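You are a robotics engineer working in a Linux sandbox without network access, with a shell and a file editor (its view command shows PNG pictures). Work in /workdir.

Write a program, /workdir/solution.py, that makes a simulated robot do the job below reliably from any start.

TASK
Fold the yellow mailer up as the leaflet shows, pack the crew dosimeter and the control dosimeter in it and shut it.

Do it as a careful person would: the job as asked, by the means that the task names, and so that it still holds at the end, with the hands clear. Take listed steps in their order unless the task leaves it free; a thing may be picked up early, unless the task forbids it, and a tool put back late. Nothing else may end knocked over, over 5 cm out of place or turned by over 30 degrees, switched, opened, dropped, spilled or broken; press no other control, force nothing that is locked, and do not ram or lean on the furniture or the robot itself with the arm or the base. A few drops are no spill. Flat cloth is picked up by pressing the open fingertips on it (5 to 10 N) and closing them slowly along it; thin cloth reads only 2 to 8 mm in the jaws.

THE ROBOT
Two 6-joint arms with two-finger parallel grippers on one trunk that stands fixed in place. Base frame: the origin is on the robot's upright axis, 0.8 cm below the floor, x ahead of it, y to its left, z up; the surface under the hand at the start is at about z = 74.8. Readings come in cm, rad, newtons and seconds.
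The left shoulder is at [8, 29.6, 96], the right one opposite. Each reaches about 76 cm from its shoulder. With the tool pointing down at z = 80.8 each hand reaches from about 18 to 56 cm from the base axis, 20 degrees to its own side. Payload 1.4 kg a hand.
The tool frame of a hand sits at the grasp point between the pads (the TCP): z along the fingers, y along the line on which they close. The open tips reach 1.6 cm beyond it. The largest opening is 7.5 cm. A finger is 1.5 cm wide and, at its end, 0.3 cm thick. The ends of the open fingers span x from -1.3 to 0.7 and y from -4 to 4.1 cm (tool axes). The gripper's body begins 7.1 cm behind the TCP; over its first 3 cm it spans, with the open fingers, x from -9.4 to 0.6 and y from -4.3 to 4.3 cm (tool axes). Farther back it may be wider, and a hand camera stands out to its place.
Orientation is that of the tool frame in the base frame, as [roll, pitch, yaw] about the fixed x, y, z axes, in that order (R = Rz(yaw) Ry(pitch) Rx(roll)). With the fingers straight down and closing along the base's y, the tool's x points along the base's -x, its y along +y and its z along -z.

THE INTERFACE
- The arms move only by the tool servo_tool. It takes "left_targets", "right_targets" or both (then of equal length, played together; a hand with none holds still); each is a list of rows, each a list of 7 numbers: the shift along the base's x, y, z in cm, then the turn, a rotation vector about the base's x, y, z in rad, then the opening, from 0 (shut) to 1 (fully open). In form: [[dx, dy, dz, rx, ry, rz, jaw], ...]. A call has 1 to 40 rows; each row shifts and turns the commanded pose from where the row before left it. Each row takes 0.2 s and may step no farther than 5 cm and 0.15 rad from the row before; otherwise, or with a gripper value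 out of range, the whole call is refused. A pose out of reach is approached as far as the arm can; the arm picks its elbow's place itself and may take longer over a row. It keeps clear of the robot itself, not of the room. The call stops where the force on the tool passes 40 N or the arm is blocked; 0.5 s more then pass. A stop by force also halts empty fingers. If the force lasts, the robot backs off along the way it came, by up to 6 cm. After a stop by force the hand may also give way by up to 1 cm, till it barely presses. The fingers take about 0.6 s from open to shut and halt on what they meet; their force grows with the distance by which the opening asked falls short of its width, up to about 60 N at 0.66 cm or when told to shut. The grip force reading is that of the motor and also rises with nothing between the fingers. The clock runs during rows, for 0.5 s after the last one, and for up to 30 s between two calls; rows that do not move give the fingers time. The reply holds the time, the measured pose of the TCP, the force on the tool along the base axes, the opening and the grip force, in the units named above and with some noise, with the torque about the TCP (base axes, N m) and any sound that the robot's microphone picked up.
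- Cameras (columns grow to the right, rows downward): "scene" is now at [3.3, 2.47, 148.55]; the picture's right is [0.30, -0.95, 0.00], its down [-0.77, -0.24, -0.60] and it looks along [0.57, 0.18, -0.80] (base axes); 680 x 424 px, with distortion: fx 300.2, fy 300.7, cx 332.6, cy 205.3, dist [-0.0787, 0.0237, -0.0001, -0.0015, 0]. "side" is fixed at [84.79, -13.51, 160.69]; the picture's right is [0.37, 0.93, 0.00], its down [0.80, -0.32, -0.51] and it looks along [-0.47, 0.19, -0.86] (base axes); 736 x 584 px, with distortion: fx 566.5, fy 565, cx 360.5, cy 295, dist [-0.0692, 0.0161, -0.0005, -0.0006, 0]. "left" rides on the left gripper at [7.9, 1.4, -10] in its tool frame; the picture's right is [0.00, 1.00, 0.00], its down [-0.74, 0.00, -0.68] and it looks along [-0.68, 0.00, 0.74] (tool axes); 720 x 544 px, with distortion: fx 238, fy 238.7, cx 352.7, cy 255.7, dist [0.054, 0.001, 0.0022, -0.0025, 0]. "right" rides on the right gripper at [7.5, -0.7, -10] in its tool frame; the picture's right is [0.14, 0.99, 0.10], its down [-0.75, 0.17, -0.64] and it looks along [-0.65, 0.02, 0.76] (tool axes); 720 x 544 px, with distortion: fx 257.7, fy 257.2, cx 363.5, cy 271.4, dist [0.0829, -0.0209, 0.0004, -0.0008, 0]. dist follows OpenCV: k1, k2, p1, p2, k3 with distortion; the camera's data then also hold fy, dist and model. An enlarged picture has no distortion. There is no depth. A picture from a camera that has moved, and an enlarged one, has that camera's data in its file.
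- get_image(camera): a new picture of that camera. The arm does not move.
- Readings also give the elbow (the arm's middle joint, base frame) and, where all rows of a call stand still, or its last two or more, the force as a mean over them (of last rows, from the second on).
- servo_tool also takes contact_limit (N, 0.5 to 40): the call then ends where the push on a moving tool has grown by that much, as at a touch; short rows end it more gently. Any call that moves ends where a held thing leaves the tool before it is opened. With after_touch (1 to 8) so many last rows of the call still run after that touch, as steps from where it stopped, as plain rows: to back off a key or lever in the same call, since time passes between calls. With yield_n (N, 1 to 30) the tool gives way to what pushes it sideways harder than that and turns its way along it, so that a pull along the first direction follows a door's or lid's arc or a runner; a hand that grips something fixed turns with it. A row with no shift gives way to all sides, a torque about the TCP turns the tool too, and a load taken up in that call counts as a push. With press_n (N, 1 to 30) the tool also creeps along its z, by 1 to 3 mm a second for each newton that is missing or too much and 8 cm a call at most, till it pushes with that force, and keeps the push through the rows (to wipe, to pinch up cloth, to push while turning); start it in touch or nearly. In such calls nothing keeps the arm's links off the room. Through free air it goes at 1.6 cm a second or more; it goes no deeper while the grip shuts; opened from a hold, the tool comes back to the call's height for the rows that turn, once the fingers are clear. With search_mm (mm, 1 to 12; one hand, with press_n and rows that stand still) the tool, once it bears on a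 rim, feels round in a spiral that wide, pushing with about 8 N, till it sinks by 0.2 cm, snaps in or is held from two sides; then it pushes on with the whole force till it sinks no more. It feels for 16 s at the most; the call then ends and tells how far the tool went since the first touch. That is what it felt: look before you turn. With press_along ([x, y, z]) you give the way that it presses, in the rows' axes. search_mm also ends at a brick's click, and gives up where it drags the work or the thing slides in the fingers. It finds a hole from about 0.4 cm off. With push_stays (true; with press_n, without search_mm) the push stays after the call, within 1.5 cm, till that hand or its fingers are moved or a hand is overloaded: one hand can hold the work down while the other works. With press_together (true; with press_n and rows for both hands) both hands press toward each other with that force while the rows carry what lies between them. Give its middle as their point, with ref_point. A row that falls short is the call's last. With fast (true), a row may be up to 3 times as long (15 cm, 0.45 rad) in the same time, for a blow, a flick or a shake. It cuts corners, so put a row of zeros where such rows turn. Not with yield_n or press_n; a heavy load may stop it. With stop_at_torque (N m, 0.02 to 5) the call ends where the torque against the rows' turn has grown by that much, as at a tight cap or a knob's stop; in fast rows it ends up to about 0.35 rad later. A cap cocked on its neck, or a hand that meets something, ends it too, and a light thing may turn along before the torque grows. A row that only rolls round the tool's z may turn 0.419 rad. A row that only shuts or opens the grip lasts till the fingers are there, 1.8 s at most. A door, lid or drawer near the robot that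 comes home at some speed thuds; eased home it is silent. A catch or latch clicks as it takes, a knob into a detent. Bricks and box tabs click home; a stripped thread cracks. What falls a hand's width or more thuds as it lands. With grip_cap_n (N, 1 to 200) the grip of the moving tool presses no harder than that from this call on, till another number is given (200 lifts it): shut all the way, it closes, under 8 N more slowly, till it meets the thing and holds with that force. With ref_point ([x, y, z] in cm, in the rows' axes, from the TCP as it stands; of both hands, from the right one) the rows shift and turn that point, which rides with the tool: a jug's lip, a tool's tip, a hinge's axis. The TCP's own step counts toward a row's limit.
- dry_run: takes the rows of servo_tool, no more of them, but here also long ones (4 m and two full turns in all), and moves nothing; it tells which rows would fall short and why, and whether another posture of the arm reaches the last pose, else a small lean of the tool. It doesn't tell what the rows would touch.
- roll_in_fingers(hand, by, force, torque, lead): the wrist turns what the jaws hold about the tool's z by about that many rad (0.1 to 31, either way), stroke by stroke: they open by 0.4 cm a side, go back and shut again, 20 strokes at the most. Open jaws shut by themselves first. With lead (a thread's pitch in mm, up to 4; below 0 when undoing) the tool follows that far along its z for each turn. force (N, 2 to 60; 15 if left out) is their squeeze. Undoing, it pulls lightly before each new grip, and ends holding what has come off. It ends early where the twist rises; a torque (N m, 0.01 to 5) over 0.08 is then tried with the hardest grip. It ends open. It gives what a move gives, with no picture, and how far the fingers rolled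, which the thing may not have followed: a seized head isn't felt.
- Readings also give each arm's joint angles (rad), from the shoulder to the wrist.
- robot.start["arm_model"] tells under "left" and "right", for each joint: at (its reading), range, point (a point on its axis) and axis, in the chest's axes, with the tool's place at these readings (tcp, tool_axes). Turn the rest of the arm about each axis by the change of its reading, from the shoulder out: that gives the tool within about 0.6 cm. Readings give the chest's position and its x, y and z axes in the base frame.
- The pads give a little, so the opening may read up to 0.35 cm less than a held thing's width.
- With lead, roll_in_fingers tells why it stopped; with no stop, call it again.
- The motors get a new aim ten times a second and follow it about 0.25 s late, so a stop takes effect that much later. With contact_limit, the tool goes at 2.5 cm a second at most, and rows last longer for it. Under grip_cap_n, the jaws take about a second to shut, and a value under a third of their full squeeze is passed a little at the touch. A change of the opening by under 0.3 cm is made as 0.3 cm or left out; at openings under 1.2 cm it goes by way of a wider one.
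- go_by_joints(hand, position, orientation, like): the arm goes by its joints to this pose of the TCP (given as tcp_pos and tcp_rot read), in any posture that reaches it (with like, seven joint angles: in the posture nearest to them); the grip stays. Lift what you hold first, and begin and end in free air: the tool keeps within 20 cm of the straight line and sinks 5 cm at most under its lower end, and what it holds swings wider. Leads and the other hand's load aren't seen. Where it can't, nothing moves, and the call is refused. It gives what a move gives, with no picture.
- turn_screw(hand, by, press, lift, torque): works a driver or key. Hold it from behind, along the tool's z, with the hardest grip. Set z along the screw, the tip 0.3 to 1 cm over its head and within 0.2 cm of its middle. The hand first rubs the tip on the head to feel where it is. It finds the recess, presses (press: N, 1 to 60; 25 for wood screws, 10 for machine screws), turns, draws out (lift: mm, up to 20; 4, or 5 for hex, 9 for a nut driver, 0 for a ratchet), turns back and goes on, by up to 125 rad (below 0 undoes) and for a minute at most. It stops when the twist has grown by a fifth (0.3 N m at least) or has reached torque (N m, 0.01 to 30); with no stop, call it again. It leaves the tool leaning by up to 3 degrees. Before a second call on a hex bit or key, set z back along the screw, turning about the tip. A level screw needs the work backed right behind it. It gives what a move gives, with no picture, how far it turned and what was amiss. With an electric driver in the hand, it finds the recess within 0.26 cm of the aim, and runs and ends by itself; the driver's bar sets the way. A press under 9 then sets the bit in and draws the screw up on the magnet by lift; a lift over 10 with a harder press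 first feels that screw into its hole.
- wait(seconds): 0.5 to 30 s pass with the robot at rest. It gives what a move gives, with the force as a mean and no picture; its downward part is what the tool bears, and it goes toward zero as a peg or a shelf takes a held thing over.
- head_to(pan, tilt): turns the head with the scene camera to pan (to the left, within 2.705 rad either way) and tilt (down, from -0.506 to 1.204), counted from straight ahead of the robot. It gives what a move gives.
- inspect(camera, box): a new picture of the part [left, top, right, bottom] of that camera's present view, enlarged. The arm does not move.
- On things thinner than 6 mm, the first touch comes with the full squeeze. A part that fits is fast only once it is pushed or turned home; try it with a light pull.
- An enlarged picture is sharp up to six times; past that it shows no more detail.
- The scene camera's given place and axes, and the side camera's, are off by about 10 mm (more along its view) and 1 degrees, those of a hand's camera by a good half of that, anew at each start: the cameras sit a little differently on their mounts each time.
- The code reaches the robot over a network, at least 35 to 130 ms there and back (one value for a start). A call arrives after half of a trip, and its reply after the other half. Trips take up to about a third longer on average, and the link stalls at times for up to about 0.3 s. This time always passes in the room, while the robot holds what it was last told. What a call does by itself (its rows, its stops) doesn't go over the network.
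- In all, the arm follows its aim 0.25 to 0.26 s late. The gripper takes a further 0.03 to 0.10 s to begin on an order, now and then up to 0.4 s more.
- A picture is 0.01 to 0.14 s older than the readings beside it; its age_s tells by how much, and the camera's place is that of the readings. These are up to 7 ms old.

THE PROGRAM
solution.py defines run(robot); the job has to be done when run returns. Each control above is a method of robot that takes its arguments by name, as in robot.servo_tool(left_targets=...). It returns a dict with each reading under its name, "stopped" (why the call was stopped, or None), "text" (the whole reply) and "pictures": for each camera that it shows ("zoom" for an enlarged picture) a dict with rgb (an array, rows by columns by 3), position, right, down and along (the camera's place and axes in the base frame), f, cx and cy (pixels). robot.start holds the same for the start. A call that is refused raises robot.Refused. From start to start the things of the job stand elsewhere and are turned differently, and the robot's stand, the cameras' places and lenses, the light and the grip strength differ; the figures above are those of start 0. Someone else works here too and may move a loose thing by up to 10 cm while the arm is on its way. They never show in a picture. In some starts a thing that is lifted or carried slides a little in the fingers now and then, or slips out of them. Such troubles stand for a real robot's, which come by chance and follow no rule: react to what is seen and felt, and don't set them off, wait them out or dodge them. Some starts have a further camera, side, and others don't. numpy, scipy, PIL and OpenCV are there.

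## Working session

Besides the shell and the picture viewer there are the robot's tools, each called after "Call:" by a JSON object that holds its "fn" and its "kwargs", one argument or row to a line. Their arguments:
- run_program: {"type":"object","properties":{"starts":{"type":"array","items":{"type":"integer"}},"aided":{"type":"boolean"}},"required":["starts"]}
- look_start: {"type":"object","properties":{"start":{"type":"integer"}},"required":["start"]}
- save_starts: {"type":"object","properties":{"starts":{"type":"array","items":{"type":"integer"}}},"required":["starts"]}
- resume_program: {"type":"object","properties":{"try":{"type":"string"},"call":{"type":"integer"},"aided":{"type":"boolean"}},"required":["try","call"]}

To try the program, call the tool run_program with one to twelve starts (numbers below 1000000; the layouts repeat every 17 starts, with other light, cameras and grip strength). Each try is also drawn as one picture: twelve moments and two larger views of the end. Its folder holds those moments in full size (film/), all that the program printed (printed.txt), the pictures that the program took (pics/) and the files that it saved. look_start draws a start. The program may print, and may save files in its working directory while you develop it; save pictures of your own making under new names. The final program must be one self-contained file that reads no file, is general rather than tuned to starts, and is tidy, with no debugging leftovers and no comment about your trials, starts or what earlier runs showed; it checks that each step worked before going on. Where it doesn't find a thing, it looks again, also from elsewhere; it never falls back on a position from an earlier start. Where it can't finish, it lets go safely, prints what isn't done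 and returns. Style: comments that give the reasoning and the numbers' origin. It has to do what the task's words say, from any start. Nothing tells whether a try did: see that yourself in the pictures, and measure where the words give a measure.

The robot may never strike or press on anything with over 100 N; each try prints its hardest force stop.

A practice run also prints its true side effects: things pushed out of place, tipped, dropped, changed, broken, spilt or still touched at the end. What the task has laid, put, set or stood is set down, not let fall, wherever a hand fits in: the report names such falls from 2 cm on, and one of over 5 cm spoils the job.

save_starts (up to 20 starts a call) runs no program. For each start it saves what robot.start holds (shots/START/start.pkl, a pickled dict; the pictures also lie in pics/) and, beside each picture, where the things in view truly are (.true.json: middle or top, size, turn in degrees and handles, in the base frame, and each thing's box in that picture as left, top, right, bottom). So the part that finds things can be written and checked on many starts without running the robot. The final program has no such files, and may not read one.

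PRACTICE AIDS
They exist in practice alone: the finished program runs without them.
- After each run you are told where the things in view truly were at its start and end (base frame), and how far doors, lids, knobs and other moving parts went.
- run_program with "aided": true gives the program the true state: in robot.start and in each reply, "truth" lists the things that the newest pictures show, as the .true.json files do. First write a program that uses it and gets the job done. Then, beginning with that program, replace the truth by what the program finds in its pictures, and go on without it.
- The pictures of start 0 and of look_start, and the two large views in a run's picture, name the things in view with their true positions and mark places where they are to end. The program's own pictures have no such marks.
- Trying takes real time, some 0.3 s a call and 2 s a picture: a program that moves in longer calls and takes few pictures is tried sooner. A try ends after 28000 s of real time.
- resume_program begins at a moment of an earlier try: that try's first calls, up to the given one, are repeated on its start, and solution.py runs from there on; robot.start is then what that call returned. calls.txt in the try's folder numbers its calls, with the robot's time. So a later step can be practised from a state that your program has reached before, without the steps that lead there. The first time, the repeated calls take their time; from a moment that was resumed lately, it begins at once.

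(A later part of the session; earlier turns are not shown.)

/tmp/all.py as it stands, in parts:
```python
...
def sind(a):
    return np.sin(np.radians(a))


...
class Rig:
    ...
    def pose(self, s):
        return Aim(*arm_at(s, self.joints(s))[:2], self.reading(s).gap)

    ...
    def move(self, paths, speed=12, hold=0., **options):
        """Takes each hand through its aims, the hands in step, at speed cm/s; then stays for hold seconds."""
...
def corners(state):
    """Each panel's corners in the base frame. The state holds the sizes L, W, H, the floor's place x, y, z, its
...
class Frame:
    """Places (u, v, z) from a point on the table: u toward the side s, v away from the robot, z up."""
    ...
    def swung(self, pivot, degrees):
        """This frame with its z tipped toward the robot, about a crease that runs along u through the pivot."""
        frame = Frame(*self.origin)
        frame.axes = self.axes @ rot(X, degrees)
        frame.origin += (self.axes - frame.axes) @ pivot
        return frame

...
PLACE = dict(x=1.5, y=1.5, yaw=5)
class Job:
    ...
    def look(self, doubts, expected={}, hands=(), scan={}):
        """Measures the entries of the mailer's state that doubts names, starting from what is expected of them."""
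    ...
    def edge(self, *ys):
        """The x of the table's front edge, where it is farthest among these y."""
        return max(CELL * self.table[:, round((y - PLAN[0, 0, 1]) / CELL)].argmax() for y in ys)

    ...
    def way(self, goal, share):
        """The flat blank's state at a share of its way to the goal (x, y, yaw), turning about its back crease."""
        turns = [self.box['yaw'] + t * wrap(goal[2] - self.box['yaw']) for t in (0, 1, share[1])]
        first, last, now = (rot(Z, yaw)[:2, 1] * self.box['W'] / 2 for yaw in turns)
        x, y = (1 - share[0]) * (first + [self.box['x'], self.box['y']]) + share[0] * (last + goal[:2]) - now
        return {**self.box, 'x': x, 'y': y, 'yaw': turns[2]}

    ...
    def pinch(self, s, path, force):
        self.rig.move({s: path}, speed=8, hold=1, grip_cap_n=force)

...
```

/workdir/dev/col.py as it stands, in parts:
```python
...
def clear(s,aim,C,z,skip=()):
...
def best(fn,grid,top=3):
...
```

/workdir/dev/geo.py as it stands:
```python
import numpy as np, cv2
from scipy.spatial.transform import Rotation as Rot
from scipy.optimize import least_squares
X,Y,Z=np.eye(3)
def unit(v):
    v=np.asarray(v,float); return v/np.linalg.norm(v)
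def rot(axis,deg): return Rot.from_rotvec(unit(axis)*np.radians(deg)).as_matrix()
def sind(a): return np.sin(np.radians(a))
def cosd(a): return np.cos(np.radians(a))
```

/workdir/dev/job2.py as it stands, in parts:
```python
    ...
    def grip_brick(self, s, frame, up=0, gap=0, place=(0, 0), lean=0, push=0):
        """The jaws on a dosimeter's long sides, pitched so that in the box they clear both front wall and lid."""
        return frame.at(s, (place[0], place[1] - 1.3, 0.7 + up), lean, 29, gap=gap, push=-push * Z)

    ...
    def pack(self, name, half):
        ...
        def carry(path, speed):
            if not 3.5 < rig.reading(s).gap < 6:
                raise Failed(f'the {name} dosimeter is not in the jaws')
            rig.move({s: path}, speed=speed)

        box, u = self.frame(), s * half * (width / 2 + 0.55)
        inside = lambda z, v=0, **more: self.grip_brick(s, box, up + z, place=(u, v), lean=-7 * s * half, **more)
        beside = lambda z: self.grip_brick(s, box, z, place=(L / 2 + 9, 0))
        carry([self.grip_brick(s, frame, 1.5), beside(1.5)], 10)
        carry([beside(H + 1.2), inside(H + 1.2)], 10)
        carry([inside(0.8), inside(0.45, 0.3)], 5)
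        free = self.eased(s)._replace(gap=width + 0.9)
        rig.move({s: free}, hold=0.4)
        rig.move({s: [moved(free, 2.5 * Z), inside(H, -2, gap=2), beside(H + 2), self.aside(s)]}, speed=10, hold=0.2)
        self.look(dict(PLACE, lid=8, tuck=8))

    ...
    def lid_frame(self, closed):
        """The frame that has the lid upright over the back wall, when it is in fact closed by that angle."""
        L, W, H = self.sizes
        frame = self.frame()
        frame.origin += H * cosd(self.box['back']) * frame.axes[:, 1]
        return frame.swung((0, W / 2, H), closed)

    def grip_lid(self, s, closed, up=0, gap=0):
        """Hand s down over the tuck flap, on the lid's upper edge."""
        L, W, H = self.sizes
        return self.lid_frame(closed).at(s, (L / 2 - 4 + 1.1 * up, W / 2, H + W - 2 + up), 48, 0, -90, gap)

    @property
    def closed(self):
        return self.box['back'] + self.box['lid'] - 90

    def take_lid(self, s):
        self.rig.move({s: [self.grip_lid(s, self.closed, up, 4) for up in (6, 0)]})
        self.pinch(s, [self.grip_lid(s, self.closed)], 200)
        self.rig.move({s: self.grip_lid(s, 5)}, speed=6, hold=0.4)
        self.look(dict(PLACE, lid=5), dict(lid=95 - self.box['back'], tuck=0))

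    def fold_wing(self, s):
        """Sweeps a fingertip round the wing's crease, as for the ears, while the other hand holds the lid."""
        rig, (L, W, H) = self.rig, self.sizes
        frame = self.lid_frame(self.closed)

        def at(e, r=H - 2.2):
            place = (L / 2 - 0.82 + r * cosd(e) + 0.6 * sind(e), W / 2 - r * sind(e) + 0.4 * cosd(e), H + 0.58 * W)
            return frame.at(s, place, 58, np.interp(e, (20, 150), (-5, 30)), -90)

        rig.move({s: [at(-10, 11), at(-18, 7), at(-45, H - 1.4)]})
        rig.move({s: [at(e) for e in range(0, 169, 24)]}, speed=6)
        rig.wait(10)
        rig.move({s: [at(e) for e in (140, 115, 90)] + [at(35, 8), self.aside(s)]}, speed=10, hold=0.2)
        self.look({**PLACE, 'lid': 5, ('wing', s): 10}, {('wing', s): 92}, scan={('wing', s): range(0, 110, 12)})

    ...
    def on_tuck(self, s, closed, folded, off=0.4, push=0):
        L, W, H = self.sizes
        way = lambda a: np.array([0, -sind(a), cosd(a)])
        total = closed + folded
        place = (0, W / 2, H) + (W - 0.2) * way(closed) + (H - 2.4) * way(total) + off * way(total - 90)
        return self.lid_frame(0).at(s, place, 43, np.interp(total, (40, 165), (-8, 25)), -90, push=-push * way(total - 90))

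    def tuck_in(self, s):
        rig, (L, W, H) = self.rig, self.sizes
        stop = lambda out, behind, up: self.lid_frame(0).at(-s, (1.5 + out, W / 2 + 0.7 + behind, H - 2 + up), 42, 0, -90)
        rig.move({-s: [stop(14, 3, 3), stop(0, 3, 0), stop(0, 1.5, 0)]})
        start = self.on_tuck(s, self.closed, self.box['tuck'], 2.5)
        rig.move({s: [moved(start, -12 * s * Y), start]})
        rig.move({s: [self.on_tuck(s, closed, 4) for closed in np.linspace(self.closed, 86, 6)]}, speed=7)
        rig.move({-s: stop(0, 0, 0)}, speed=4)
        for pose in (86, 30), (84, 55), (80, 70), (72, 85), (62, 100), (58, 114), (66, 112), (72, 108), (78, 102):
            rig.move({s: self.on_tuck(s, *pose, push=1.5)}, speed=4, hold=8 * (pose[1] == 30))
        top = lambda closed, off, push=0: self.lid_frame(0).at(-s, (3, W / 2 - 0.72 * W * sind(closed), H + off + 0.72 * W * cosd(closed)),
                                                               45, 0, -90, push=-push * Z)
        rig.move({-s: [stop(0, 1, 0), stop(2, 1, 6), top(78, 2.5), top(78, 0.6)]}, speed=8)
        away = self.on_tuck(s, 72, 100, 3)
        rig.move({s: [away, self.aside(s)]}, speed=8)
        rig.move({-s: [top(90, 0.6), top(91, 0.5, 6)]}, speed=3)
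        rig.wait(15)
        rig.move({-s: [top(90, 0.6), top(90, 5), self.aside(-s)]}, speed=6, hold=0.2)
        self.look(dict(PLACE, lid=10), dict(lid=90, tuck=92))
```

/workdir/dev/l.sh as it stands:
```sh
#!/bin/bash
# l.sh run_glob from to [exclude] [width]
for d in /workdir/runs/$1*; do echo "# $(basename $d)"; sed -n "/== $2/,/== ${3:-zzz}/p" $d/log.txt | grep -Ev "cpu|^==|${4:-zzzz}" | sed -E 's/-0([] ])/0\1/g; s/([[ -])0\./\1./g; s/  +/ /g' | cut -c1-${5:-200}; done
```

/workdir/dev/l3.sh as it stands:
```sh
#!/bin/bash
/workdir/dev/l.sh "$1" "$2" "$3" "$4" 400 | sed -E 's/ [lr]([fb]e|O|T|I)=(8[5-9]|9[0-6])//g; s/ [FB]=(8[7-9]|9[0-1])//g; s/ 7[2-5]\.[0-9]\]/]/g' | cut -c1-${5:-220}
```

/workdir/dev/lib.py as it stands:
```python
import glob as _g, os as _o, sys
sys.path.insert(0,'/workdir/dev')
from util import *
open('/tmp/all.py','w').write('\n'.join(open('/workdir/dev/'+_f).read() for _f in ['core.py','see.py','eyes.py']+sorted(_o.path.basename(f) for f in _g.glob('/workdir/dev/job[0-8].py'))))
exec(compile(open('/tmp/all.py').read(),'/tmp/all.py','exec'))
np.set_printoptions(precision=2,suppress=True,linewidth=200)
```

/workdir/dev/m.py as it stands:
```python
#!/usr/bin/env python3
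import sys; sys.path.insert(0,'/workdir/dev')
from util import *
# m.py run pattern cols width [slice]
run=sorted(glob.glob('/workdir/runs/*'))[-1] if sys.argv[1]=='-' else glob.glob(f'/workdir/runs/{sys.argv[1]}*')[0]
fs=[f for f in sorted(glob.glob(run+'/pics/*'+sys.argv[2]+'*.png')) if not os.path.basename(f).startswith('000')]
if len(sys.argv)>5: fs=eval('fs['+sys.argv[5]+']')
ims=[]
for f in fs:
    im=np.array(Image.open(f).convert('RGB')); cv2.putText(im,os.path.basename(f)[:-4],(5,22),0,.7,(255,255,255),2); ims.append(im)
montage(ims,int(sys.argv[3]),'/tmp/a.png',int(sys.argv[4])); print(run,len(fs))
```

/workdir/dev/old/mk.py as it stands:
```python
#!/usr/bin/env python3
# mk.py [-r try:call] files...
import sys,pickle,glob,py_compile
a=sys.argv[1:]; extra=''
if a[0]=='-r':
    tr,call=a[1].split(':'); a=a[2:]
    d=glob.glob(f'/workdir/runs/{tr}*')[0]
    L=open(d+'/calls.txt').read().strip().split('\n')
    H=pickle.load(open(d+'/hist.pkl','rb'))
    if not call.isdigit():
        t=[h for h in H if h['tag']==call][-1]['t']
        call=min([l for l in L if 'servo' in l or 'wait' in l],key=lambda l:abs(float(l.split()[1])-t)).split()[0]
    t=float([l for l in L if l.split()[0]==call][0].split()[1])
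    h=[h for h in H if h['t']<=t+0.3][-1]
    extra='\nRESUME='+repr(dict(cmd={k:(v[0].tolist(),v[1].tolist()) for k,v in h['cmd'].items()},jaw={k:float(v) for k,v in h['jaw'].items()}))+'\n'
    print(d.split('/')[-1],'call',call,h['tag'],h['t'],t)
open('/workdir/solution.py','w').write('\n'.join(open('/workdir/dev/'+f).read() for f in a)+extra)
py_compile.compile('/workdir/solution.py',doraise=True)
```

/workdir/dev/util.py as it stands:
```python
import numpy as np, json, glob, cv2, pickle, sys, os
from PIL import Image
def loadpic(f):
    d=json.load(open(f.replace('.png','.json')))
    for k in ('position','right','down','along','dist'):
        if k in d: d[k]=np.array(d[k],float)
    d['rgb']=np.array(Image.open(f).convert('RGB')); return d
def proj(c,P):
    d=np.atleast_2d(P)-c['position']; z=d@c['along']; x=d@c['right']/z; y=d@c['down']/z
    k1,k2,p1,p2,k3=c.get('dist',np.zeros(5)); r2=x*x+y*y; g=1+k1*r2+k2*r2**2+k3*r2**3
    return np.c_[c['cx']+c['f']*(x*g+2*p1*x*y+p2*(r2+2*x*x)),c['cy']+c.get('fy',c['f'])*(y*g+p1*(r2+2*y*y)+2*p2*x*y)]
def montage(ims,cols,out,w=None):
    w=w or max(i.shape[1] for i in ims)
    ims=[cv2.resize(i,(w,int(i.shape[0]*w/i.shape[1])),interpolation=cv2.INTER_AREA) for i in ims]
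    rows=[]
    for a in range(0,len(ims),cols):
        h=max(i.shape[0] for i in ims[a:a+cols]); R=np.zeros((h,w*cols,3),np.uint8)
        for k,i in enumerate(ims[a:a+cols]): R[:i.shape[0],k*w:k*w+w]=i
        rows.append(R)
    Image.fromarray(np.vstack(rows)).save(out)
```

```bash
cd /workdir/dev
python3 - <<'E'
p='job2.py'; t=open(p).read()
t=t.replace("carry([beside(H + 1.2), inside(H + 1.2)], 10)","carry([beside(H + 2.8), inside(H + 2.8)], 10)")
t=t.replace("carry([self.grip_brick(s, frame, 1.5), beside(1.5)], 10)","carry([self.grip_brick(s, frame, 2.5), beside(2.5)], 10)")
old=t[t.index("    def grip_lid"):t.index("    @property\n    def closed")]
t=t.replace(old,'''    def grip_lid(self, s, closed, up=0, gap=0, back=0):
        """Hand s down over the tuck flap, on the lid's upper edge."""
        L, W, H = self.sizes
        return self.lid_frame(closed).at(s, (L / 2 - 4 + 1.5 * up, W / 2 + back, H + W - 2 + up), 48, 0, -90, gap)

''')
old=t[t.index("    def take_lid"):t.index("    def fold_wing")]
t=t.replace(old,'''    def take_lid(self, s):
        back = self.box['W'] * sind(10 - self.closed)
        self.rig.move({s: [self.grip_lid(s, 10, up, 5, back) for up in (4, 0)]})
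        self.pinch(s, [self.grip_lid(s, 10, 0, 5 * k, back * k) for k in (0.7, 0.35, 0)], 200)
        self.look(dict(PLACE, lid=5), dict(lid=100 - self.box['back'], tuck=0))

''')
open(p,'w').write(t)
E
python3 mock.py | grep -v raise_back;  python3 mk.py -r '059_start17' 'pack_both..'
```

```text
fold_walls:17 0.1 (((18.4, 11.8, 5.8), 75, 35, 37), -1, array([0.71, 1.17, 0.92, 1.44, 1.99, 0.79]))
tip_lid:2 -0.05 (((17.4, 10.6, 4.7), 73, 35, 37), 1, array([ 0.75,  0.64,  2.86, -1.59,  1.42, -1.22]))
tuck_in:5 0.11 (((15.6, 12.7, 5.7), 75, 41, 44), 1, array([ 0.21,  0.66,  1.04,  1.43,  0.81, -1.42]))
tuck_in:14 beam 0.9 ((15.6, 12.7, 5.7), 73, 35, 37)
059_start17 call 226 454.9 454.9
```

Call:
{"fn": "resume_program", "kwargs": {
  "try": "059_start17",
  "call": 226,
  "aided": true
}}

```text
start 17: the program ran to its end; ended at 673 s after 92 calls; force stops 0; side effects: none; picture: runs/060_start17/film.png
truly, at the start (base frame, cm): yellow mailer middle [38.9, 10.6, 74.9], turned -24.0 degrees; crew dosimeter middle [29.8, 34.0, 75.7], turned -125.0 degrees; yellow mailer inside top [39.1, 11.0, 75.0], turned -24.0 degrees; control dosimeter middle [36.5, -17.2, 75.7], turned 42.0 degrees; yellow mailer front wall middle [35.5, 3.0, 74.9], turned to 0.0 degrees (shut 90.0, open 0.0); yellow mailer left front ear middle [24.8, 7.9, 74.9], turned to -0.0 degrees (shut 90.0, open 0.0); yellow mailer left back ear middle [31.5, 22.9, 74.9], turned to 0.0 degrees (shut 90.0, open 0.0); yellow mailer left lid wing middle [36.2, 30.3, 74.9], turned to 0.0 degrees (shut 90.0, open 0.0); yellow mailer left outer wall middle [28.0, 15.5, 74.9], turned to -0.0 degrees (shut 90.0, open 0.0); yellow mailer left wall top middle [25.5, 16.6, 74.9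], turned to 0.0 degrees (shut 90.0, open 0.0); yellow mailer right front ear middle [46.3, -1.7, 74.9], turned to -0.0 degrees (shut 90.0, open 0.0); yellow mailer left inner wall middle [23.1, 17.7, 74.9], turned to 0.0 degrees (shut 90.0, open 0.0); yellow mailer back wall middle [42.3, 18.3, 74.9], turned to -0.0 degrees (shut 90.0, open 0.0); yellow mailer lid middle [45.7, 25.8, 74.9], turned to -0.0 degrees (shut 90.0, open 0.0); yellow mailer right outer wall middle [49.8, 5.8, 74.9], turned to 0.0 degrees (shut 90.0, open 0.0); yellow mailer tuck flap middle [48.9, 33.1, 74.9], turned to -0.0 degrees (shut 90.0, open 0.0)
truly, at the end (base frame, cm): yellow mailer middle [40.1, 1.4, 74.9], turned -87.0 degrees; crew dosimeter middle [39.8, 4.4, 75.9], turned 180.0 degrees; yellow mailer inside top [40.5, 1.4, 75.0], turned -87.0 degrees; control dosimeter middle [39.8, -1.3, 75.9], turned 2.0 degrees; yellow mailer left lid wing middle [39.4, 10.0, 81.6], turned to 89.0 degrees (shut 90.0, open 0.0); yellow mailer left wall top middle [39.6, 10.6, 79.8], turned to 88.0 degrees (shut 90.0, open 0.0); yellow mailer left outer wall middle [39.6, 10.8, 77.4], turned to 89.5 degrees (shut 90.0, open 0.0); yellow mailer left inner wall middle [39.6, 10.4, 77.4], turned to 91.9 degrees (shut 90.0, open 0.0); yellow mailer right lid wing middle [40.4, -7.1, 81.6], turned to 91.2 degrees (shut 90.0, open 0.0); yellow mailer right wall top middle [40.6, -7.8, 79.8], turned to 86.9 degrees (shut 90.0, open 0.0); yellow mailer right outer wall middle [40.7, -8.0, 77.4], turned to 89.5 degrees (shut 90.0, open 0.0); yellow mailer right inner wall middle [40.6, -7.5, 77.4], turned to 93.1 degrees (shut 90.0, open 0.0); yellow mailer tuck flap middle [34.2, 1.1, 86.8],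 turned to 15.1 degrees (shut 90.0, open 0.0); yellow mailer lid middle [41.1, 1.5, 83.0], turned to 55.5 degrees (shut 90.0, open 0.0); yellow mailer front wall middle [34.3, 1.1, 77.3], turned to 90.7 degrees (shut 90.0, open 0.0); yellow mailer back wall middle [46.0, 1.7, 77.3], turned to 91.4 degrees (shut 90.0, open 0.0)
truly, parts that move: yellow mailer front wall turns from 90 (shut) to 0 (open) degrees: 0 at the start, 0 to 91.1 on the way, 90.7 at the end; yellow mailer left front ear turns from 90 (shut) to 0 (open) degrees: -0 at the start, -0 to 89.5 on the way, 89.5 at the end; yellow mailer left back ear turns from 90 (shut) to 0 (open) degrees: 0 at the start, 0 to 89.5 on the way, 89.5 at the end; yellow mailer left lid wing turns from 90 (shut) to 0 (open) degrees: 0 at the start, 0 to 149.9 on the way, 89 at the end; yellow mailer left outer wall turns from 90 (shut) to 0 (open) degrees: -0 at the start, -0 to 89.5 on the way, 89.5 at the end; yellow mailer left wall top turns from 90 (shut) to 0 (open) degrees: 0 at the start, 0 to 88.3 on the way, 88 at the end; yellow mailer right front ear turns from 90 (shut) to 0 (open) degrees: -0 at the start, -0 to 90.7 on the way, 89.5 at the end; yellow mailer left inner wall turns from 90 (shut) to 0 (open) degrees: 0 at the start, 0 to 92.2 on the way, 91.9 at the end
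DONE [40.1 1.4 74.9] -87/0 F=91 B=91 lid=56 tuck=15 lO=90 lT=88 lI=92 lW=89 rO=90 rT=87 rI=93 rW=91
```

```bash
cd /workdir/dev; ./l3.sh 060 'pack_both' 'take_lid' 'shove|pack:1' | tail -6;  ./l3.sh 060 'take_lid' 'zzz'; python3 m.py 060 zoom 4 400 '-12:'
```

```text
506 carry:3 r e[-.2 .1 -.5] F[1 1 -1] g4.47 :: [39.8 1.1] -89/0 lid=-4 tuck=4
509 carry:3 r e[-.2 -.0 -.2] F[-1 -1 -1] g4.47 :: [39.8 1.1] -89/0 lid=-4 tuck=4
511 carry:3 r e[-.1 .2 .3] F[-3 -1 2] g4.47 :: [39.8 1.1] -89/0 lid=-4
512 pack:32 r e[.0 .2 .1] F[-2 -1 1] g5.37 :: [39.8 1.1] -89/0 lid=-4
518 pack:33 r e[.1 .3 -.2] F[-1 1 -1] :: [39.8 1.1] -89/0 tuck=4
 LOOK pack:34 [391 400] [38.9 .6] -89/0 lid=-3 tuck=3 TRUE [39.8 1.1] -89/0 tuck=4
# 060_start17
524 take_lid:2 l e[-.2 -.1 .3] F[-1 0 0] g5.0 :: [39.8 1.1] -89/0 lid=-4 tuck=4
526 pinch:1 l e[.1 -.0 -.2] F[1 0 0] g0.1 :: [39.9 1.1] -88/0 lid=8 tuck=2
 LOOK take_lid:4 [334 340] [39.0 .6] -88/0 lid=11 TRUE [39.9 1.1] -88/0 lid=8 tuck=2
532 fold_wing:9 r e[-.1 .1 -.3] F[-2 0 0] :: [39.9 1.1] -88/0 lid=8 tuck=2
535 fold_wing:10 r e[-.6 -.1 -.9] F[-3 -2 0] :: [39.8 1.0] -88/0 lid=8 tuck=2 rW=152
551 fold_wing:12 r e[.0 .3 -.2] F[0 0 0] :: [39.8 1.0] -88/0 lid=8 tuck=2 rW=91
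 LOOK fold_wing:13 [322 328] [38.8 .5] -89/0 lid=11 rW=92 TRUE [39.8 1.0] -88/0 lid=8 tuck=2 rW=91
558 let_go:2 l e[-.2 -.3 .0] F[0 0 0] :: [39.7 1.0] -88/0 lid=2 tuck=3 rW=91
563 take_lid:2 r e[.1 .2 .0] F[-3 -1 0] g5.0 :: [39.7 1.0] -88/0 lid=2 tuck=3 rW=91
566 pinch:1 r e[.1 .1 -.2] F[1 0 0] g0.11 :: [39.9 1.1] -88/0 lid=9 tuck=2 rW=91
 LOOK take_lid:4 [345 352] [39.0 .5] -89/0 lid=12 rW=92 TRUE [39.9 1.1] -88/0 lid=9 tuck=2 rW=91
571 fold_wing:9 l e[-.1 -.1 -.1] F[1 0 0] :: [39.9 1.1] -88/0 lid=9 tuck=2 rW=91
575 fold_wing:10 l e[-.8 .3 -.7] F[-1 1 0] :: [39.7 1.2] -88/0 lid=9 tuck=2 lW=150 rW=91
590 fold_wing:12 l e[-.2 -.1 .1] F[2 0 -1] :: [39.7 1.2] -88/0 lid=9 tuck=2 lW=89 rW=91
 LOOK fold_wing:13 [330 344] [38.8 .7] -89/0 lid=12 lW=91 rW=92 TRUE [39.7 1.2] -88/0 lid=9 tuck=2 lW=89 rW=91
597 tip_lid:2 r e[.3 .3 .4] F[1 0 1] g0.11 :: [40.0 1.3] -88/0 B=92 lid=58 tuck=2 lW=89 rW=91
598 tip_lid:3 r e[.1 .2 -.0] F[-2 -1 0] g0.12 :: [40.0 1.4] -88/0 lid=32 lW=89 rW=91
604 let_go:2 r e[.1 .4 -.3] F[0 1 0] :: [40.1 1.5] -88/0 lid=32 tuck=3 lW=89 rW=91
 LOOK tip_lid:5 [554 560] [39.3 .9] -88/0 lid=33 lW=91 rW=92 TRUE [40.1 1.5] -88/0 lid=32 tuck=3 lW=89 rW=91
610 tuck_in:3 l e[-.3 -.1 -.2] F[2 0 -1] :: [40.1 1.5] -88/0 lid=32 lW=89 rW=91
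614 tuck_in:5 r e[-.1 -.0 -.1] F[-3 -1 0] :: [40.1 1.5] -88/0 lid=32 tuck=3 lW=89 rW=91
618 tuck_in:6 r e[.5 .5 .1] F[0 -1 1] :: [40.1 1.5] -88/0 B=92 lid=85 tuck=4 lW=89 rW=91
618 tuck_in:7 l e[.0 -.1 -.1] F[1 0 0] :: [40.0 1.5] -87/0 B=92 lid=85 tuck=4 lW=89 rW=91
628 tuck_in:9 r e[.5 .4 .1] F[-1 -1 6] :: [40.0 1.5] -87/0 B=92 lid=88 tuck=27 lW=89 rW=91
629 tuck_in:9 r e[.3 .5 .4] F[-3 -3 7] :: [40.0 1.5] -88/0 B=92 lid=88 tuck=38 lW=89 rW=91
630 tuck_in:9 r e[-.0 .4 .0] F[-4 -2 4] :: [40.1 1.6] -88/0 B=92 lid=88 tuck=38 lW=89 rW=91
631 tuck_in:9 r e[-.0 .2 -.5] F[0 0 0] :: [40.1 1.6] -88/0 lid=87 tuck=18 lW=89 rW=91
632 tuck_in:9 r e[.3 .3 -.3] F[0 2 0] :: [40.1 1.6] -88/0 lid=79 tuck=17 lW=89 rW=91
633 tuck_in:9 r e[.6 .2 -.0] F[0 1 -1] :: [40.1 1.6] -88/0 lid=73 tuck=17 lW=89 rW=91
634 tuck_in:9 r e[1.1 .5 .9] F[0 0 1] :: [40.1 1.6] -88/0 lid=76 tuck=17 lW=89 rW=91
635 tuck_in:9 r e[1.2 .6 .9] F[1 0 1] :: [40.1 1.6] -88/0 lid=82 tuck=17 lW=89 rW=91
636 tuck_in:9 r e[1.2 .7 1.1] F[1 1 1] :: [40.1 1.6] -88/0 lid=88 tuck=17 lW=89 rW=91
640 tuck_in:12 l e[-.2 -.0 .3] F[0 -1 0] :: [40.1 1.6] -88/0 lid=88 tuck=17 lW=89 rW=91
646 tuck_in:14 r e[-.1 .2 -.1] F[0 0 0] :: [40.1 1.4] -87/0 lid=76 tuck=17 lW=89 rW=91
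648 tuck_in:15 l e[.0 -.0 .4] F[0 1 7] :: [40.1 1.4] -87/0 B=92 lid=88 tuck=15 lW=89 rW=91
672 tuck_in:17 l e[-.1 -.1 .2] F[1 -1 0] :: [40.1 1.4] -87/0 lid=56 tuck=15 lW=89 rW=91
 LOOK tuck_in:18 [300 317] [39.3 .9] -87/0 lid=90 tuck=92 lW=91 rW=92 TRUE [40.1 1.4] -87/0 lid=56 tuck=15 lW=89 rW=91
/workdir/runs/060_start17 12
```

View /tmp/a.png

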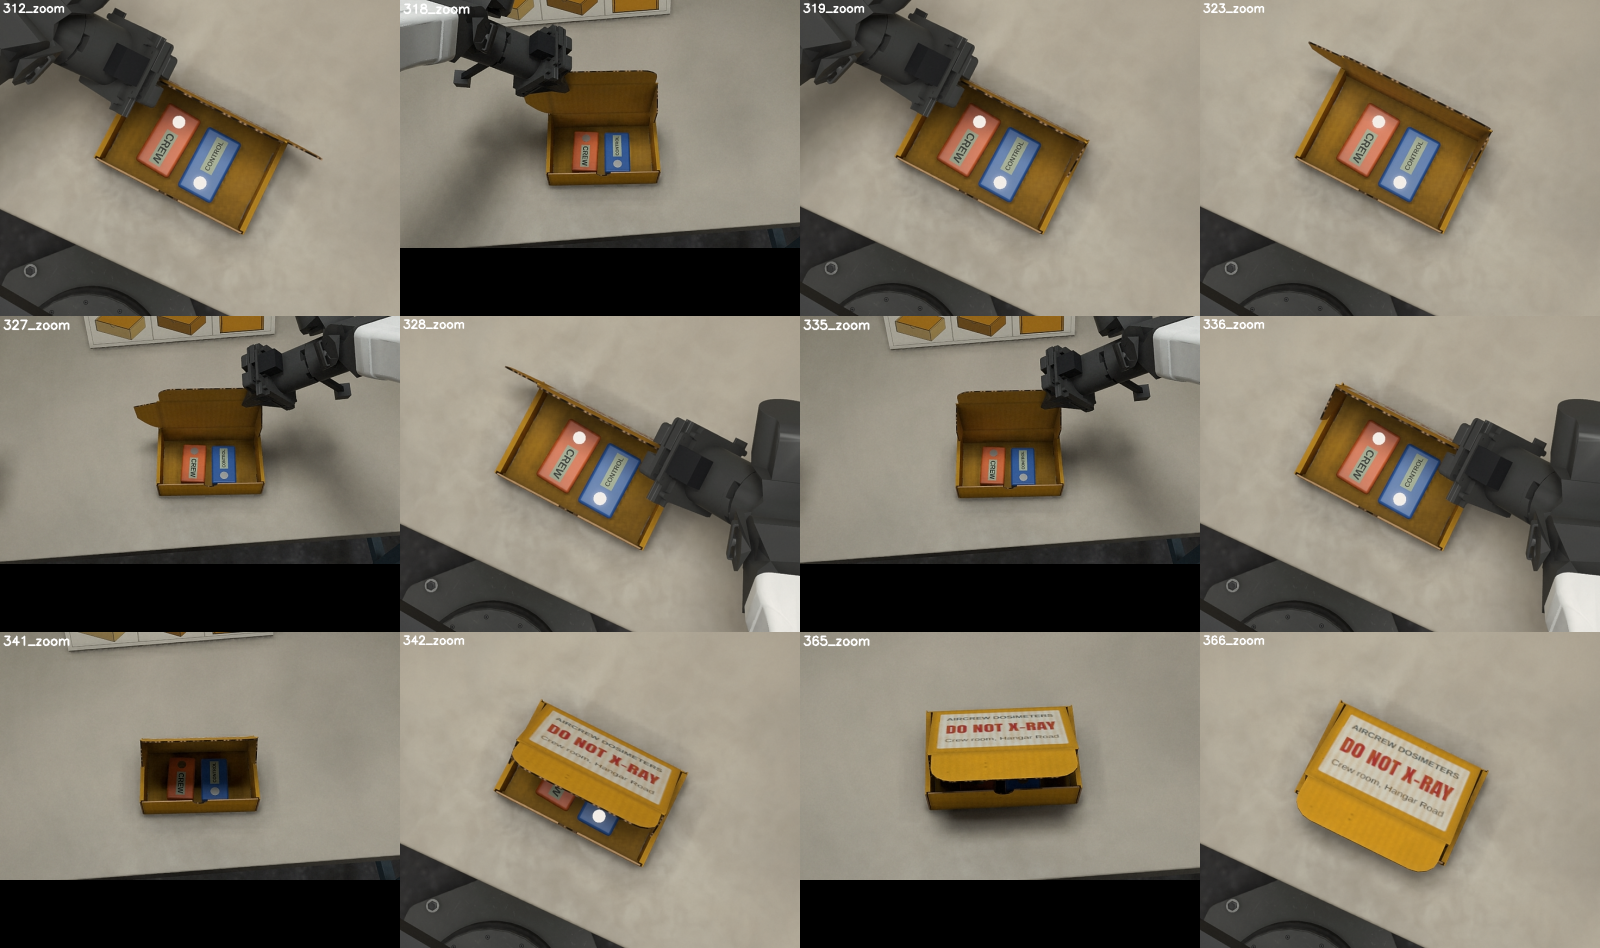

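```bash
cd /workdir/dev
python3 - <<'E'
p='job2.py'; t=open(p).read()
t=t.replace("(86, 30), (84, 55), (80, 70), (72, 85), (62, 100), (58, 114), (66, 112), (72, 108), (78, 102)","(91, 30), (90, 50), (88, 68), (85, 80), (79, 90), (70, 100), (60, 108), (58, 114), (66, 112), (72, 108), (78, 102)")
t=t.replace("hold=8 * (pose[1] == 30)","hold=4 * (pose[1] == 30)").replace("(H - 2.4) * way(total)","(H - 2.1) * way(total)").replace("H - 2 + up), 42","H - 1.6 + up), 42")
open(p,'w').write(t)
E
python3 mk.py -r '060_start17' 'tuck_in..'
```

```text
060_start17 call 296 605.1 605.1
```

Call:
{"fn": "resume_program", "kwargs": {
  "try": "060_start17",
  "call": 296,
  "aided": true
}}

```text
start 17: the program ran to its end; ended at 671 s after 25 calls; force stops 0; side effects: none; picture: runs/061_start17/film.png
truly, at the start (base frame, cm): yellow mailer middle [38.9, 10.6, 74.9], turned -24.0 degrees; crew dosimeter middle [29.8, 34.0, 75.7], turned -125.0 degrees; yellow mailer inside top [39.1, 11.0, 75.0], turned -24.0 degrees; control dosimeter middle [36.5, -17.2, 75.7], turned 42.0 degrees; yellow mailer front wall middle [35.5, 3.0, 74.9], turned to 0.0 degrees (shut 90.0, open 0.0); yellow mailer left front ear middle [24.8, 7.9, 74.9], turned to -0.0 degrees (shut 90.0, open 0.0); yellow mailer left back ear middle [31.5, 22.9, 74.9], turned to 0.0 degrees (shut 90.0, open 0.0); yellow mailer left lid wing middle [36.2, 30.3, 74.9], turned to 0.0 degrees (shut 90.0, open 0.0); yellow mailer left outer wall middle [28.0, 15.5, 74.9], turned to -0.0 degrees (shut 90.0, open 0.0); yellow mailer left wall top middle [25.5, 16.6, 74.9], turned to 0.0 degrees (shut 90.0, open 0.0); yellow mailer right front ear middle [46.3, -1.7, 74.9], turned to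 -0.0 degrees (shut 90.0, open 0.0); yellow mailer left inner wall middle [23.1, 17.7, 74.9], turned to 0.0 degrees (shut 90.0, open 0.0); yellow mailer back wall middle [42.3, 18.3, 74.9], turned to -0.0 degrees (shut 90.0, open 0.0); yellow mailer lid middle [45.7, 25.8, 74.9], turned to -0.0 degrees (shut 90.0, open 0.0); yellow mailer right outer wall middle [49.8, 5.8, 74.9], turned to 0.0 degrees (shut 90.0, open 0.0); yellow mailer tuck flap middle [48.9, 33.1, 74.9], turned to -0.0 degrees (shut 90.0, open 0.0)
truly, at the end (base frame, cm): yellow mailer middle [41.0, 1.0, 74.9], turned -82.0 degrees; crew dosimeter middle [40.5, 3.9, 75.9], turned -175.0 degrees; yellow mailer inside top [41.4, 1.0, 75.0], turned -82.0 degrees; control dosimeter middle [40.9, -1.7, 75.9], turned 7.0 degrees; yellow mailer left lid wing middle [39.5, 9.5, 81.6], turned to 89.0 degrees (shut 90.0, open 0.0); yellow mailer left wall top middle [39.7, 10.1, 79.8], turned to 88.0 degrees (shut 90.0, open 0.0); yellow mailer left outer wall middle [39.7, 10.3, 77.4], turned to 89.5 degrees (shut 90.0, open 0.0); yellow mailer right lid wing middle [42.1, -7.5, 81.6], turned to 91.2 degrees (shut 90.0, open 0.0); yellow mailer right wall top middle [42.4, -8.1, 79.8], turned to 86.9 degrees (shut 90.0, open 0.0); yellow mailer left inner wall middle [39.7, 9.8, 77.4], turned to 91.9 degrees (shut 90.0, open 0.0); yellow mailer left back ear middle [42.9, 10.6, 77.1], turned to 89.5 degrees (shut 90.0, open 0.0); yellow mailer right outer wall middle [42.4, -8.4, 77.4], turned to 89.5 degrees (shut 90.0, open 0.0); yellow mailer right inner wall middle [42.4, -7.9, 77.4], turned to 93.1 degrees (shut 90.0, open 0.0); yellow mailer right back ear middle [45.6, -7.7, 77.1], turned to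 89.5 degrees (shut 90.0, open 0.0); yellow mailer tuck flap middle [35.1, 0.1, 86.5], turned to 24.2 degrees (shut 90.0, open 0.0); yellow mailer lid middle [42.0, 1.1, 83.0], turned to 55.3 degrees (shut 90.0, open 0.0)
truly, parts that move: yellow mailer front wall turns from 90 (shut) to 0 (open) degrees: 0 at the start, 0 to 91.6 on the way, 91 at the end; yellow mailer left front ear turns from 90 (shut) to 0 (open) degrees: -0 at the start, -0 to -0 on the way, -0 at the end; yellow mailer left back ear turns from 90 (shut) to 0 (open) degrees: 0 at the start, 0 to 89.5 on the way, 89.5 at the end; yellow mailer left lid wing turns from 90 (shut) to 0 (open) degrees: 0 at the start, 0 to 149.9 on the way, 89 at the end; yellow mailer left outer wall turns from 90 (shut) to 0 (open) degrees: -0 at the start, -0 to 89.5 on the way, 89.5 at the end; yellow mailer left wall top turns from 90 (shut) to 0 (open) degrees: 0 at the start, 0 to 88.2 on the way, 88 at the end; yellow mailer right front ear turns from 90 (shut) to 0 (open) degrees: -0 at the start, -0 to -0 on the way, -0 at the end; yellow mailer left inner wall turns from 90 (shut) to 0 (open) degrees: 0 at the start, 0 to 92.1 on the way, 91.9 at the end
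DONE [41.0 1.0 74.9] -82/0 lid=55 tuck=24 lbe=90 lO=90 lT=88 lI=92 lW=89 rbe=90 rO=90 rT=87 rI=93 rW=91
```

```bash
cd /workdir/dev; ./l3.sh 061 'tuck_in' 'zzz' | sed 's/ [lr]W=[0-9]*//g'
```

```text
# 061_start17
611 tuck_in:3 l e[-.3 -.1 -.2] F[2 0 -1] :: [40.1 1.5] -88/0 lid=32
616 tuck_in:5 r e[-.0 -.1 -.1] F[-3 -2 -1] :: [40.1 1.5] -88/0 lid=32 tuck=3
618 tuck_in:6 r e[.5 .5 .1] F[0 -1 2] :: [40.1 1.5] -88/0 B=92 lid=85 tuck=5
620 tuck_in:7 l e[-.1 -.1 -.1] F[1 0 0] :: [40.0 1.5] -87/0 B=92 lid=85 tuck=5
625 tuck_in:9 r e[-.0 .6 .3] F[-1 -1 3] :: [40.1 1.5] -88/0 B=92 lid=87 tuck=40
626 tuck_in:9 r e[-.2 .7 .2] F[-2 -1 3] :: [40.1 1.5] -88/0 F=92 B=92 lid=87 tuck=53
626 tuck_in:9 r e[-.4 .8 .2] F[-4 -1 5] :: [40.3 1.5] -88/0 F=92 B=92 lid=87 tuck=56
627 tuck_in:9 r e[-.6 .7 -.2] F[-3 0 1] :: [40.6 1.5] -87/0 F=92 B=92 lid=87 tuck=56
628 tuck_in:9 r e[-.9 .2 -1.0] F[-2 0 1] :: [40.7 1.3] -85/0 B=92 lid=87 tuck=51
630 tuck_in:9 r e[-.3 .2 -.7] F[-3 -1 0] :: [40.8 1.2] -85/0 B=92 lid=87 tuck=31
631 tuck_in:9 r e[.2 .2 -.3] F[0 2 0] :: [40.8 1.2] -85/0 B=92 lid=79 tuck=28
632 tuck_in:9 r e[.6 .4 .1] F[1 1 0] :: [40.9 1.2] -85/0 B=92 lid=75 tuck=28
633 tuck_in:9 r e[1.1 .5 .9] F[0 0 1] :: [40.9 1.2] -85/0 B=92 lid=78 tuck=28
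634 tuck_in:9 r e[1.1 .6 .9] F[0 0 2] :: [40.8 1.2] -85/0 B=92 lid=84 tuck=28
635 tuck_in:9 r e[1.4 1.0 1.4] F[0 0 1] :: [40.8 1.2] -85/0 B=92 lid=88 tuck=27
638 tuck_in:12 l e[.0 -.1 .3] F[0 0 1] :: [40.8 1.2] -84/0 B=92 lid=88 tuck=27
644 tuck_in:14 r e[.1 .3 -.2] F[-2 1 -1] :: [41.1 1.0] -82/0 B=92 lid=76 tuck=27
646 tuck_in:15 l e[-.0 -.1 .4] F[-1 1 6] :: [41.0 1.0] -82/0 B=92 lid=88 tuck=24
670 tuck_in:17 l e[-.2 -.1 .2] F[-1 0 0] :: [41.0 1.0] -82/0 lid=55 tuck=24
 LOOK tuck_in:18 [287 330] [40.2 .5] -82/0 lid=90 tuck=92 TRUE [41.0 1.0] -82/0 lid=55 tuck=24
```

```bash
cd /workdir/dev; python3 - <<'E'
p='job2.py'; t=open(p).read()
t=t.replace("stop = lambda out, behind, up: self.lid_frame(0).at(-s, (1.5 + out, W / 2 + 0.7 + behind, H - 1.6 + up), 42, 0, -90)",
"stop = lambda out, behind, up, push=0: self.lid_frame(0).at(-s, (out - 0.5, W / 2 + 0.6 + behind, H - 1.6 + up), 42, 0, -90, push=-push * Y)")
t=t.replace("rig.move({s: self.on_tuck(s, *pose, push=1.5)}, speed=4","rig.move({s: self.on_tuck(s, *pose, push=np.interp(pose[1], (30, 70), (2, 4))), -s: stop(0, 0, 0, 3 * sind(pose[1]) ** 2)}, speed=4")
t=t.replace("(91, 30), (90, 50), (88, 68), (85, 80), (79, 90), (70, 100)","(91, 30), (90, 50), (90, 68), (87, 82), (80, 92), (70, 100)")
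open(p,'w').write(t)
E
python3 mk.py -r '060_start17' 'tuck_in..'
```

```text
060_start17 call 296 605.1 605.1
```

Call:
{"fn": "resume_program", "kwargs": {
  "try": "060_start17",
  "call": 296,
  "aided": true
}}

```text
start 17: the program ran to its end; ended at 673 s after 25 calls; force stops 0; side effects: none; picture: runs/062_start17/film.png
truly, at the start (base frame, cm): yellow mailer middle [38.9, 10.6, 74.9], turned -24.0 degrees; crew dosimeter middle [29.8, 34.0, 75.7], turned -125.0 degrees; yellow mailer inside top [39.1, 11.0, 75.0], turned -24.0 degrees; control dosimeter middle [36.5, -17.2, 75.7], turned 42.0 degrees; yellow mailer front wall middle [35.5, 3.0, 74.9], turned to 0.0 degrees (shut 90.0, open 0.0); yellow mailer left front ear middle [24.8, 7.9, 74.9], turned to -0.0 degrees (shut 90.0, open 0.0); yellow mailer left back ear middle [31.5, 22.9, 74.9], turned to 0.0 degrees (shut 90.0, open 0.0); yellow mailer left lid wing middle [36.2, 30.3, 74.9], turned to 0.0 degrees (shut 90.0, open 0.0); yellow mailer left outer wall middle [28.0, 15.5, 74.9], turned to -0.0 degrees (shut 90.0, open 0.0); yellow mailer left wall top middle [25.5, 16.6, 74.9], turned to 0.0 degrees (shut 90.0, open 0.0); yellow mailer right front ear middle [46.3, -1.7, 74.9], turned to -0.0 degrees (shut 90.0, open 0.0); yellow mailer left inner wall middle [23.1, 17.7, 74.9], turned to 0.0 degrees (shut 90.0, open 0.0); yellow mailer back wall middle [42.3, 18.3, 74.9], turned to -0.0 degrees (shut 90.0, open 0.0); yellow mailer lid middle [45.7, 25.8, 74.9], turned to -0.0 degrees (shut 90.0, open 0.0); yellow mailer right outer wall middle [49.8, 5.8, 74.9], turned to 0.0 degrees (shut 90.0, open 0.0); yellow mailer tuck flap middle [48.9, 33.1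, 74.9], turned to -0.0 degrees (shut 90.0, open 0.0)
truly, at the end (base frame, cm): yellow mailer middle [39.1, 0.4, 74.9], turned -74.0 degrees; crew dosimeter middle [38.2, 3.3, 75.9], turned -167.0 degrees; yellow mailer inside top [39.5, 0.6, 75.0], turned -74.0 degrees; control dosimeter middle [39.4, -2.3, 75.9], turned 15.0 degrees; yellow mailer left lid wing middle [36.5, 8.7, 81.6], turned to 89.0 degrees (shut 90.0, open 0.0); yellow mailer left wall top middle [36.6, 9.3, 79.8], turned to 87.9 degrees (shut 90.0, open 0.0); yellow mailer right lid wing middle [41.3, -7.8, 81.6], turned to 91.1 degrees (shut 90.0, open 0.0); yellow mailer right wall top middle [41.7, -8.4, 79.8], turned to 86.9 degrees (shut 90.0, open 0.0); yellow mailer left outer wall middle [36.5, 9.5, 77.4], turned to 89.5 degrees (shut 90.0, open 0.0); yellow mailer left inner wall middle [36.6, 9.0, 77.4], turned to 91.9 degrees (shut 90.0, open 0.0); yellow mailer right outer wall middle [41.8, -8.6, 77.4], turned to 89.5 degrees (shut 90.0, open 0.0); yellow mailer right inner wall middle [41.7, -8.2, 77.4], turned to 93.1 degrees (shut 90.0, open 0.0); yellow mailer tuck flap middle [33.3, -1.2, 86.4], turned to 28.3 degrees (shut 90.0, open 0.0); yellow mailer front wall middle [33.5, -1.2, 77.3], turned to 90.9 degrees (shut 90.0, open 0.0); yellow mailer lid middle [40.0, 0.7, 83.0], turned to 55.3 degrees (shut 90.0, open 0.0); yellow mailer back wall middle [44.7, 2.1, 77.3], turned to 91.4 degrees (shut 90.0, open 0.0)
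truly, parts that move: yellow mailer front wall turns from 90 (shut) to 0 (open) degrees: 0 at the start, 0 to 91.7 on the way, 90.9 at the end; yellow mailer left front ear turns from 90 (shut) to 0 (open) degrees: -0 at the start, -0 to 89.5 on the way, 89.5 at the end; yellow mailer left back ear turns from 90 (shut) to 0 (open) degrees: 0 at the start, 0 to 0 on the way, 0 at the end; yellow mailer left lid wing turns from 90 (shut) to 0 (open) degrees: 0 at the start, 0 to 89 on the way, 89 at the end; yellow mailer left outer wall turns from 90 (shut) to 0 (open) degrees: -0 at the start, -0 to 89.5 on the way, 89.5 at the end; yellow mailer left wall top turns from 90 (shut) to 0 (open) degrees: 0 at the start, 0 to 88.1 on the way, 87.9 at the end; yellow mailer right front ear turns from 90 (shut) to 0 (open) degrees: -0 at the start, -0 to -0 on the way, -0 at the end; yellow mailer left inner wall turns from 90 (shut) to 0 (open) degrees: 0 at the start, 0 to 92 on the way, 91.9 at the end
DONE [39.1 0.4 74.9] -74/0 F=91 B=91 lid=55 tuck=28 lO=90 lT=88 lI=92 lW=89 rO=90 rT=87 rI=93 rW=91
```

```bash
cd /workdir/dev; ./l3.sh 062 'tuck_in' 'zzz' | sed 's/ [lr]W=[0-9]*//g' | tail -n +6
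```

```text
625 tuck_in:9 r e[.4 .9 .7] F[-1 -1 4] l e[.0 .0 -.1] F[1 0 1] :: [40.1 1.6] -88/0 B=92 lid=87 tuck=38
626 tuck_in:9 r e[-.0 .7 .2] F[-3 -1 5] l e[-.1 -.0 .0] F[4 0 0] :: [40.1 1.6] -88/0 F=92 B=92 lid=87 tuck=55
627 tuck_in:9 r e[-.0 .9 .5] F[-5 -1 5] l e[.3 -.1 .2] F[6 0 0] :: [40.5 1.6] -89/1 F=92 B=92 lid=87 tuck=60
628 tuck_in:9 r e[-.3 .8 .2] F[-4 -1 4] l e[.3 -.1 .4] F[3 1 0] :: [40.7 1.6] -89/2 F=92 B=92 lid=87 tuck=62
629 tuck_in:9 r e[-.2 .5 -.3] F[-4 0 0] l e[.3 -.1 .3] F[4 1 0] :: [40.7 1.5] -88/2 F=92 B=92 lid=87 tuck=61
630 tuck_in:9 r e[.6 .4 -.0] F[-2 0 0] l e[.2 -.1 .4] F[5 0 1] :: [40.6 1.5] -87/0 B=92 lid=86 tuck=32
631 tuck_in:9 r e[1.6 .3 .5] F[0 0 0] l e[-1.5 .2 -.3] F[0 0 0] :: [38.9 1.3] -80/0 B=92 lid=70 tuck=31
632 tuck_in:9 r e[1.8 .3 .6] F[0 0 -1] l e[-1.7 .1 -.3] F[2 -1 0] :: [38.7 1.2] -80/0 B=92 lid=65 tuck=31
633 tuck_in:9 r e[2.5 .6 1.8] F[1 0 1] l e[-1.7 .2 -.3] F[0 0 1] :: [38.7 1.2] -80/0 B=92 lid=66 tuck=31
634 tuck_in:9 r e[2.6 .7 1.8] F[0 0 2] l e[-1.7 .2 -.4] F[-1 1 0] :: [38.7 1.2] -80/0 B=92 lid=74 tuck=31
635 tuck_in:9 r e[2.8 .7 1.9] F[0 -1 1] l e[-1.7 .2 -.4] F[0 0 0] :: [38.7 1.2] -80/0 B=92 lid=83 tuck=31
639 tuck_in:12 l e[.1 -.1 .4] F[1 0 1] :: [38.7 1.2] -80/0 B=92 lid=83 tuck=31
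645 tuck_in:14 r e[.1 .3 -.3] F[-2 1 0] :: [39.2 .4] -74/0 B=92 lid=70 tuck=31
648 tuck_in:15 l e[.1 .0 .4] F[0 2 7] :: [39.2 .5] -74/0 B=92 lid=88 tuck=28
671 tuck_in:17 l e[-.2 -.1 .2] F[0 0 0] :: [39.1 .4] -74/0 lid=55 tuck=28
 LOOK tuck_in:18 [324 389] [38.3 .0] -74/0 lid=90 tuck=92 TRUE [39.1 .4] -74/0 lid=55 tuck=28
```

```bash
cd /workdir/dev
cat > /tmp/c.py <<'E'
import sys; sys.path.insert(0,'/workdir/dev')
from col import *
def fn(L,W,H,lean,du,total,phi=114):
    o={}
    for x in (37,44):
      for closed,tot in ((10,10),(-15,25),(total-phi,total),(-15,total-5),(10,55)):
        st=dict(L=L,W=W,H=H,x=x,y=0,z=74,yaw=-90,back=90,front=90,lid=closed,tuck=tot-closed); st['wing',1]=90
        C={k:c for k,c in corners(st).items() if k in('lid',('wing',1),'front')}
        aim=Frame(x,0,74).swung((0,W/2,H),closed).swung((0,W/2,H+W-.2),tot-closed).at(1,(L/2-du,W/2,H+W+1.1),lean,0,-90)
        for n,v in clear(1,aim,C,74,[('tip','lid'),('finger','lid')]).items():
            if n[0]=='ik': n=('ik',f'{x},{closed}'); v*=1
            o[n]=min(o.get(n,99),v)
    return o
best(fn,dict(lean=(25,32,40,48),du=(5,6,7),total=(60,70,80,90)),10)
E
python3 /tmp/c.py
```

```text
    25 7 60   body/wing=2.5 finger/wing=2.7 cam/wing=5.0 tip/wing=5.0
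    25 7 70   body/wing=2.5 finger/wing=2.7 cam/wing=5.0 tip/wing=5.0
    25 7 80   ik/37,-34=1.8 body/wing=2.5 finger/wing=2.7 ik/44,-34=3.3
    25 6 60   body/wing=1.8 finger/wing=1.9 tip/wing=4.0 ik/44,10=5.4
    25 6 70   body/wing=1.8 finger/wing=1.9 tip/wing=4.0 ik/37,-44=5.0
    32 7 60   body/wing=1.5 finger/wing=1.8 tip/wing=4.9 cam/wing=5.4
    32 7 70   body/wing=1.5 finger/wing=1.8 ik/37,-44=4.4 tip/wing=4.9
    25 6 80   ik/37,-34=1.6 body/wing=1.8 finger/wing=1.9 ik/44,-34=3.1
    32 7 80   ik/37,-34=1.2 body/wing=1.5 finger/wing=1.8 ik/44,-34=2.8
    25 5 60   finger/wing=1.0 body/wing=1.4 tip/wing=3.0 ik/44,10=5.5
```

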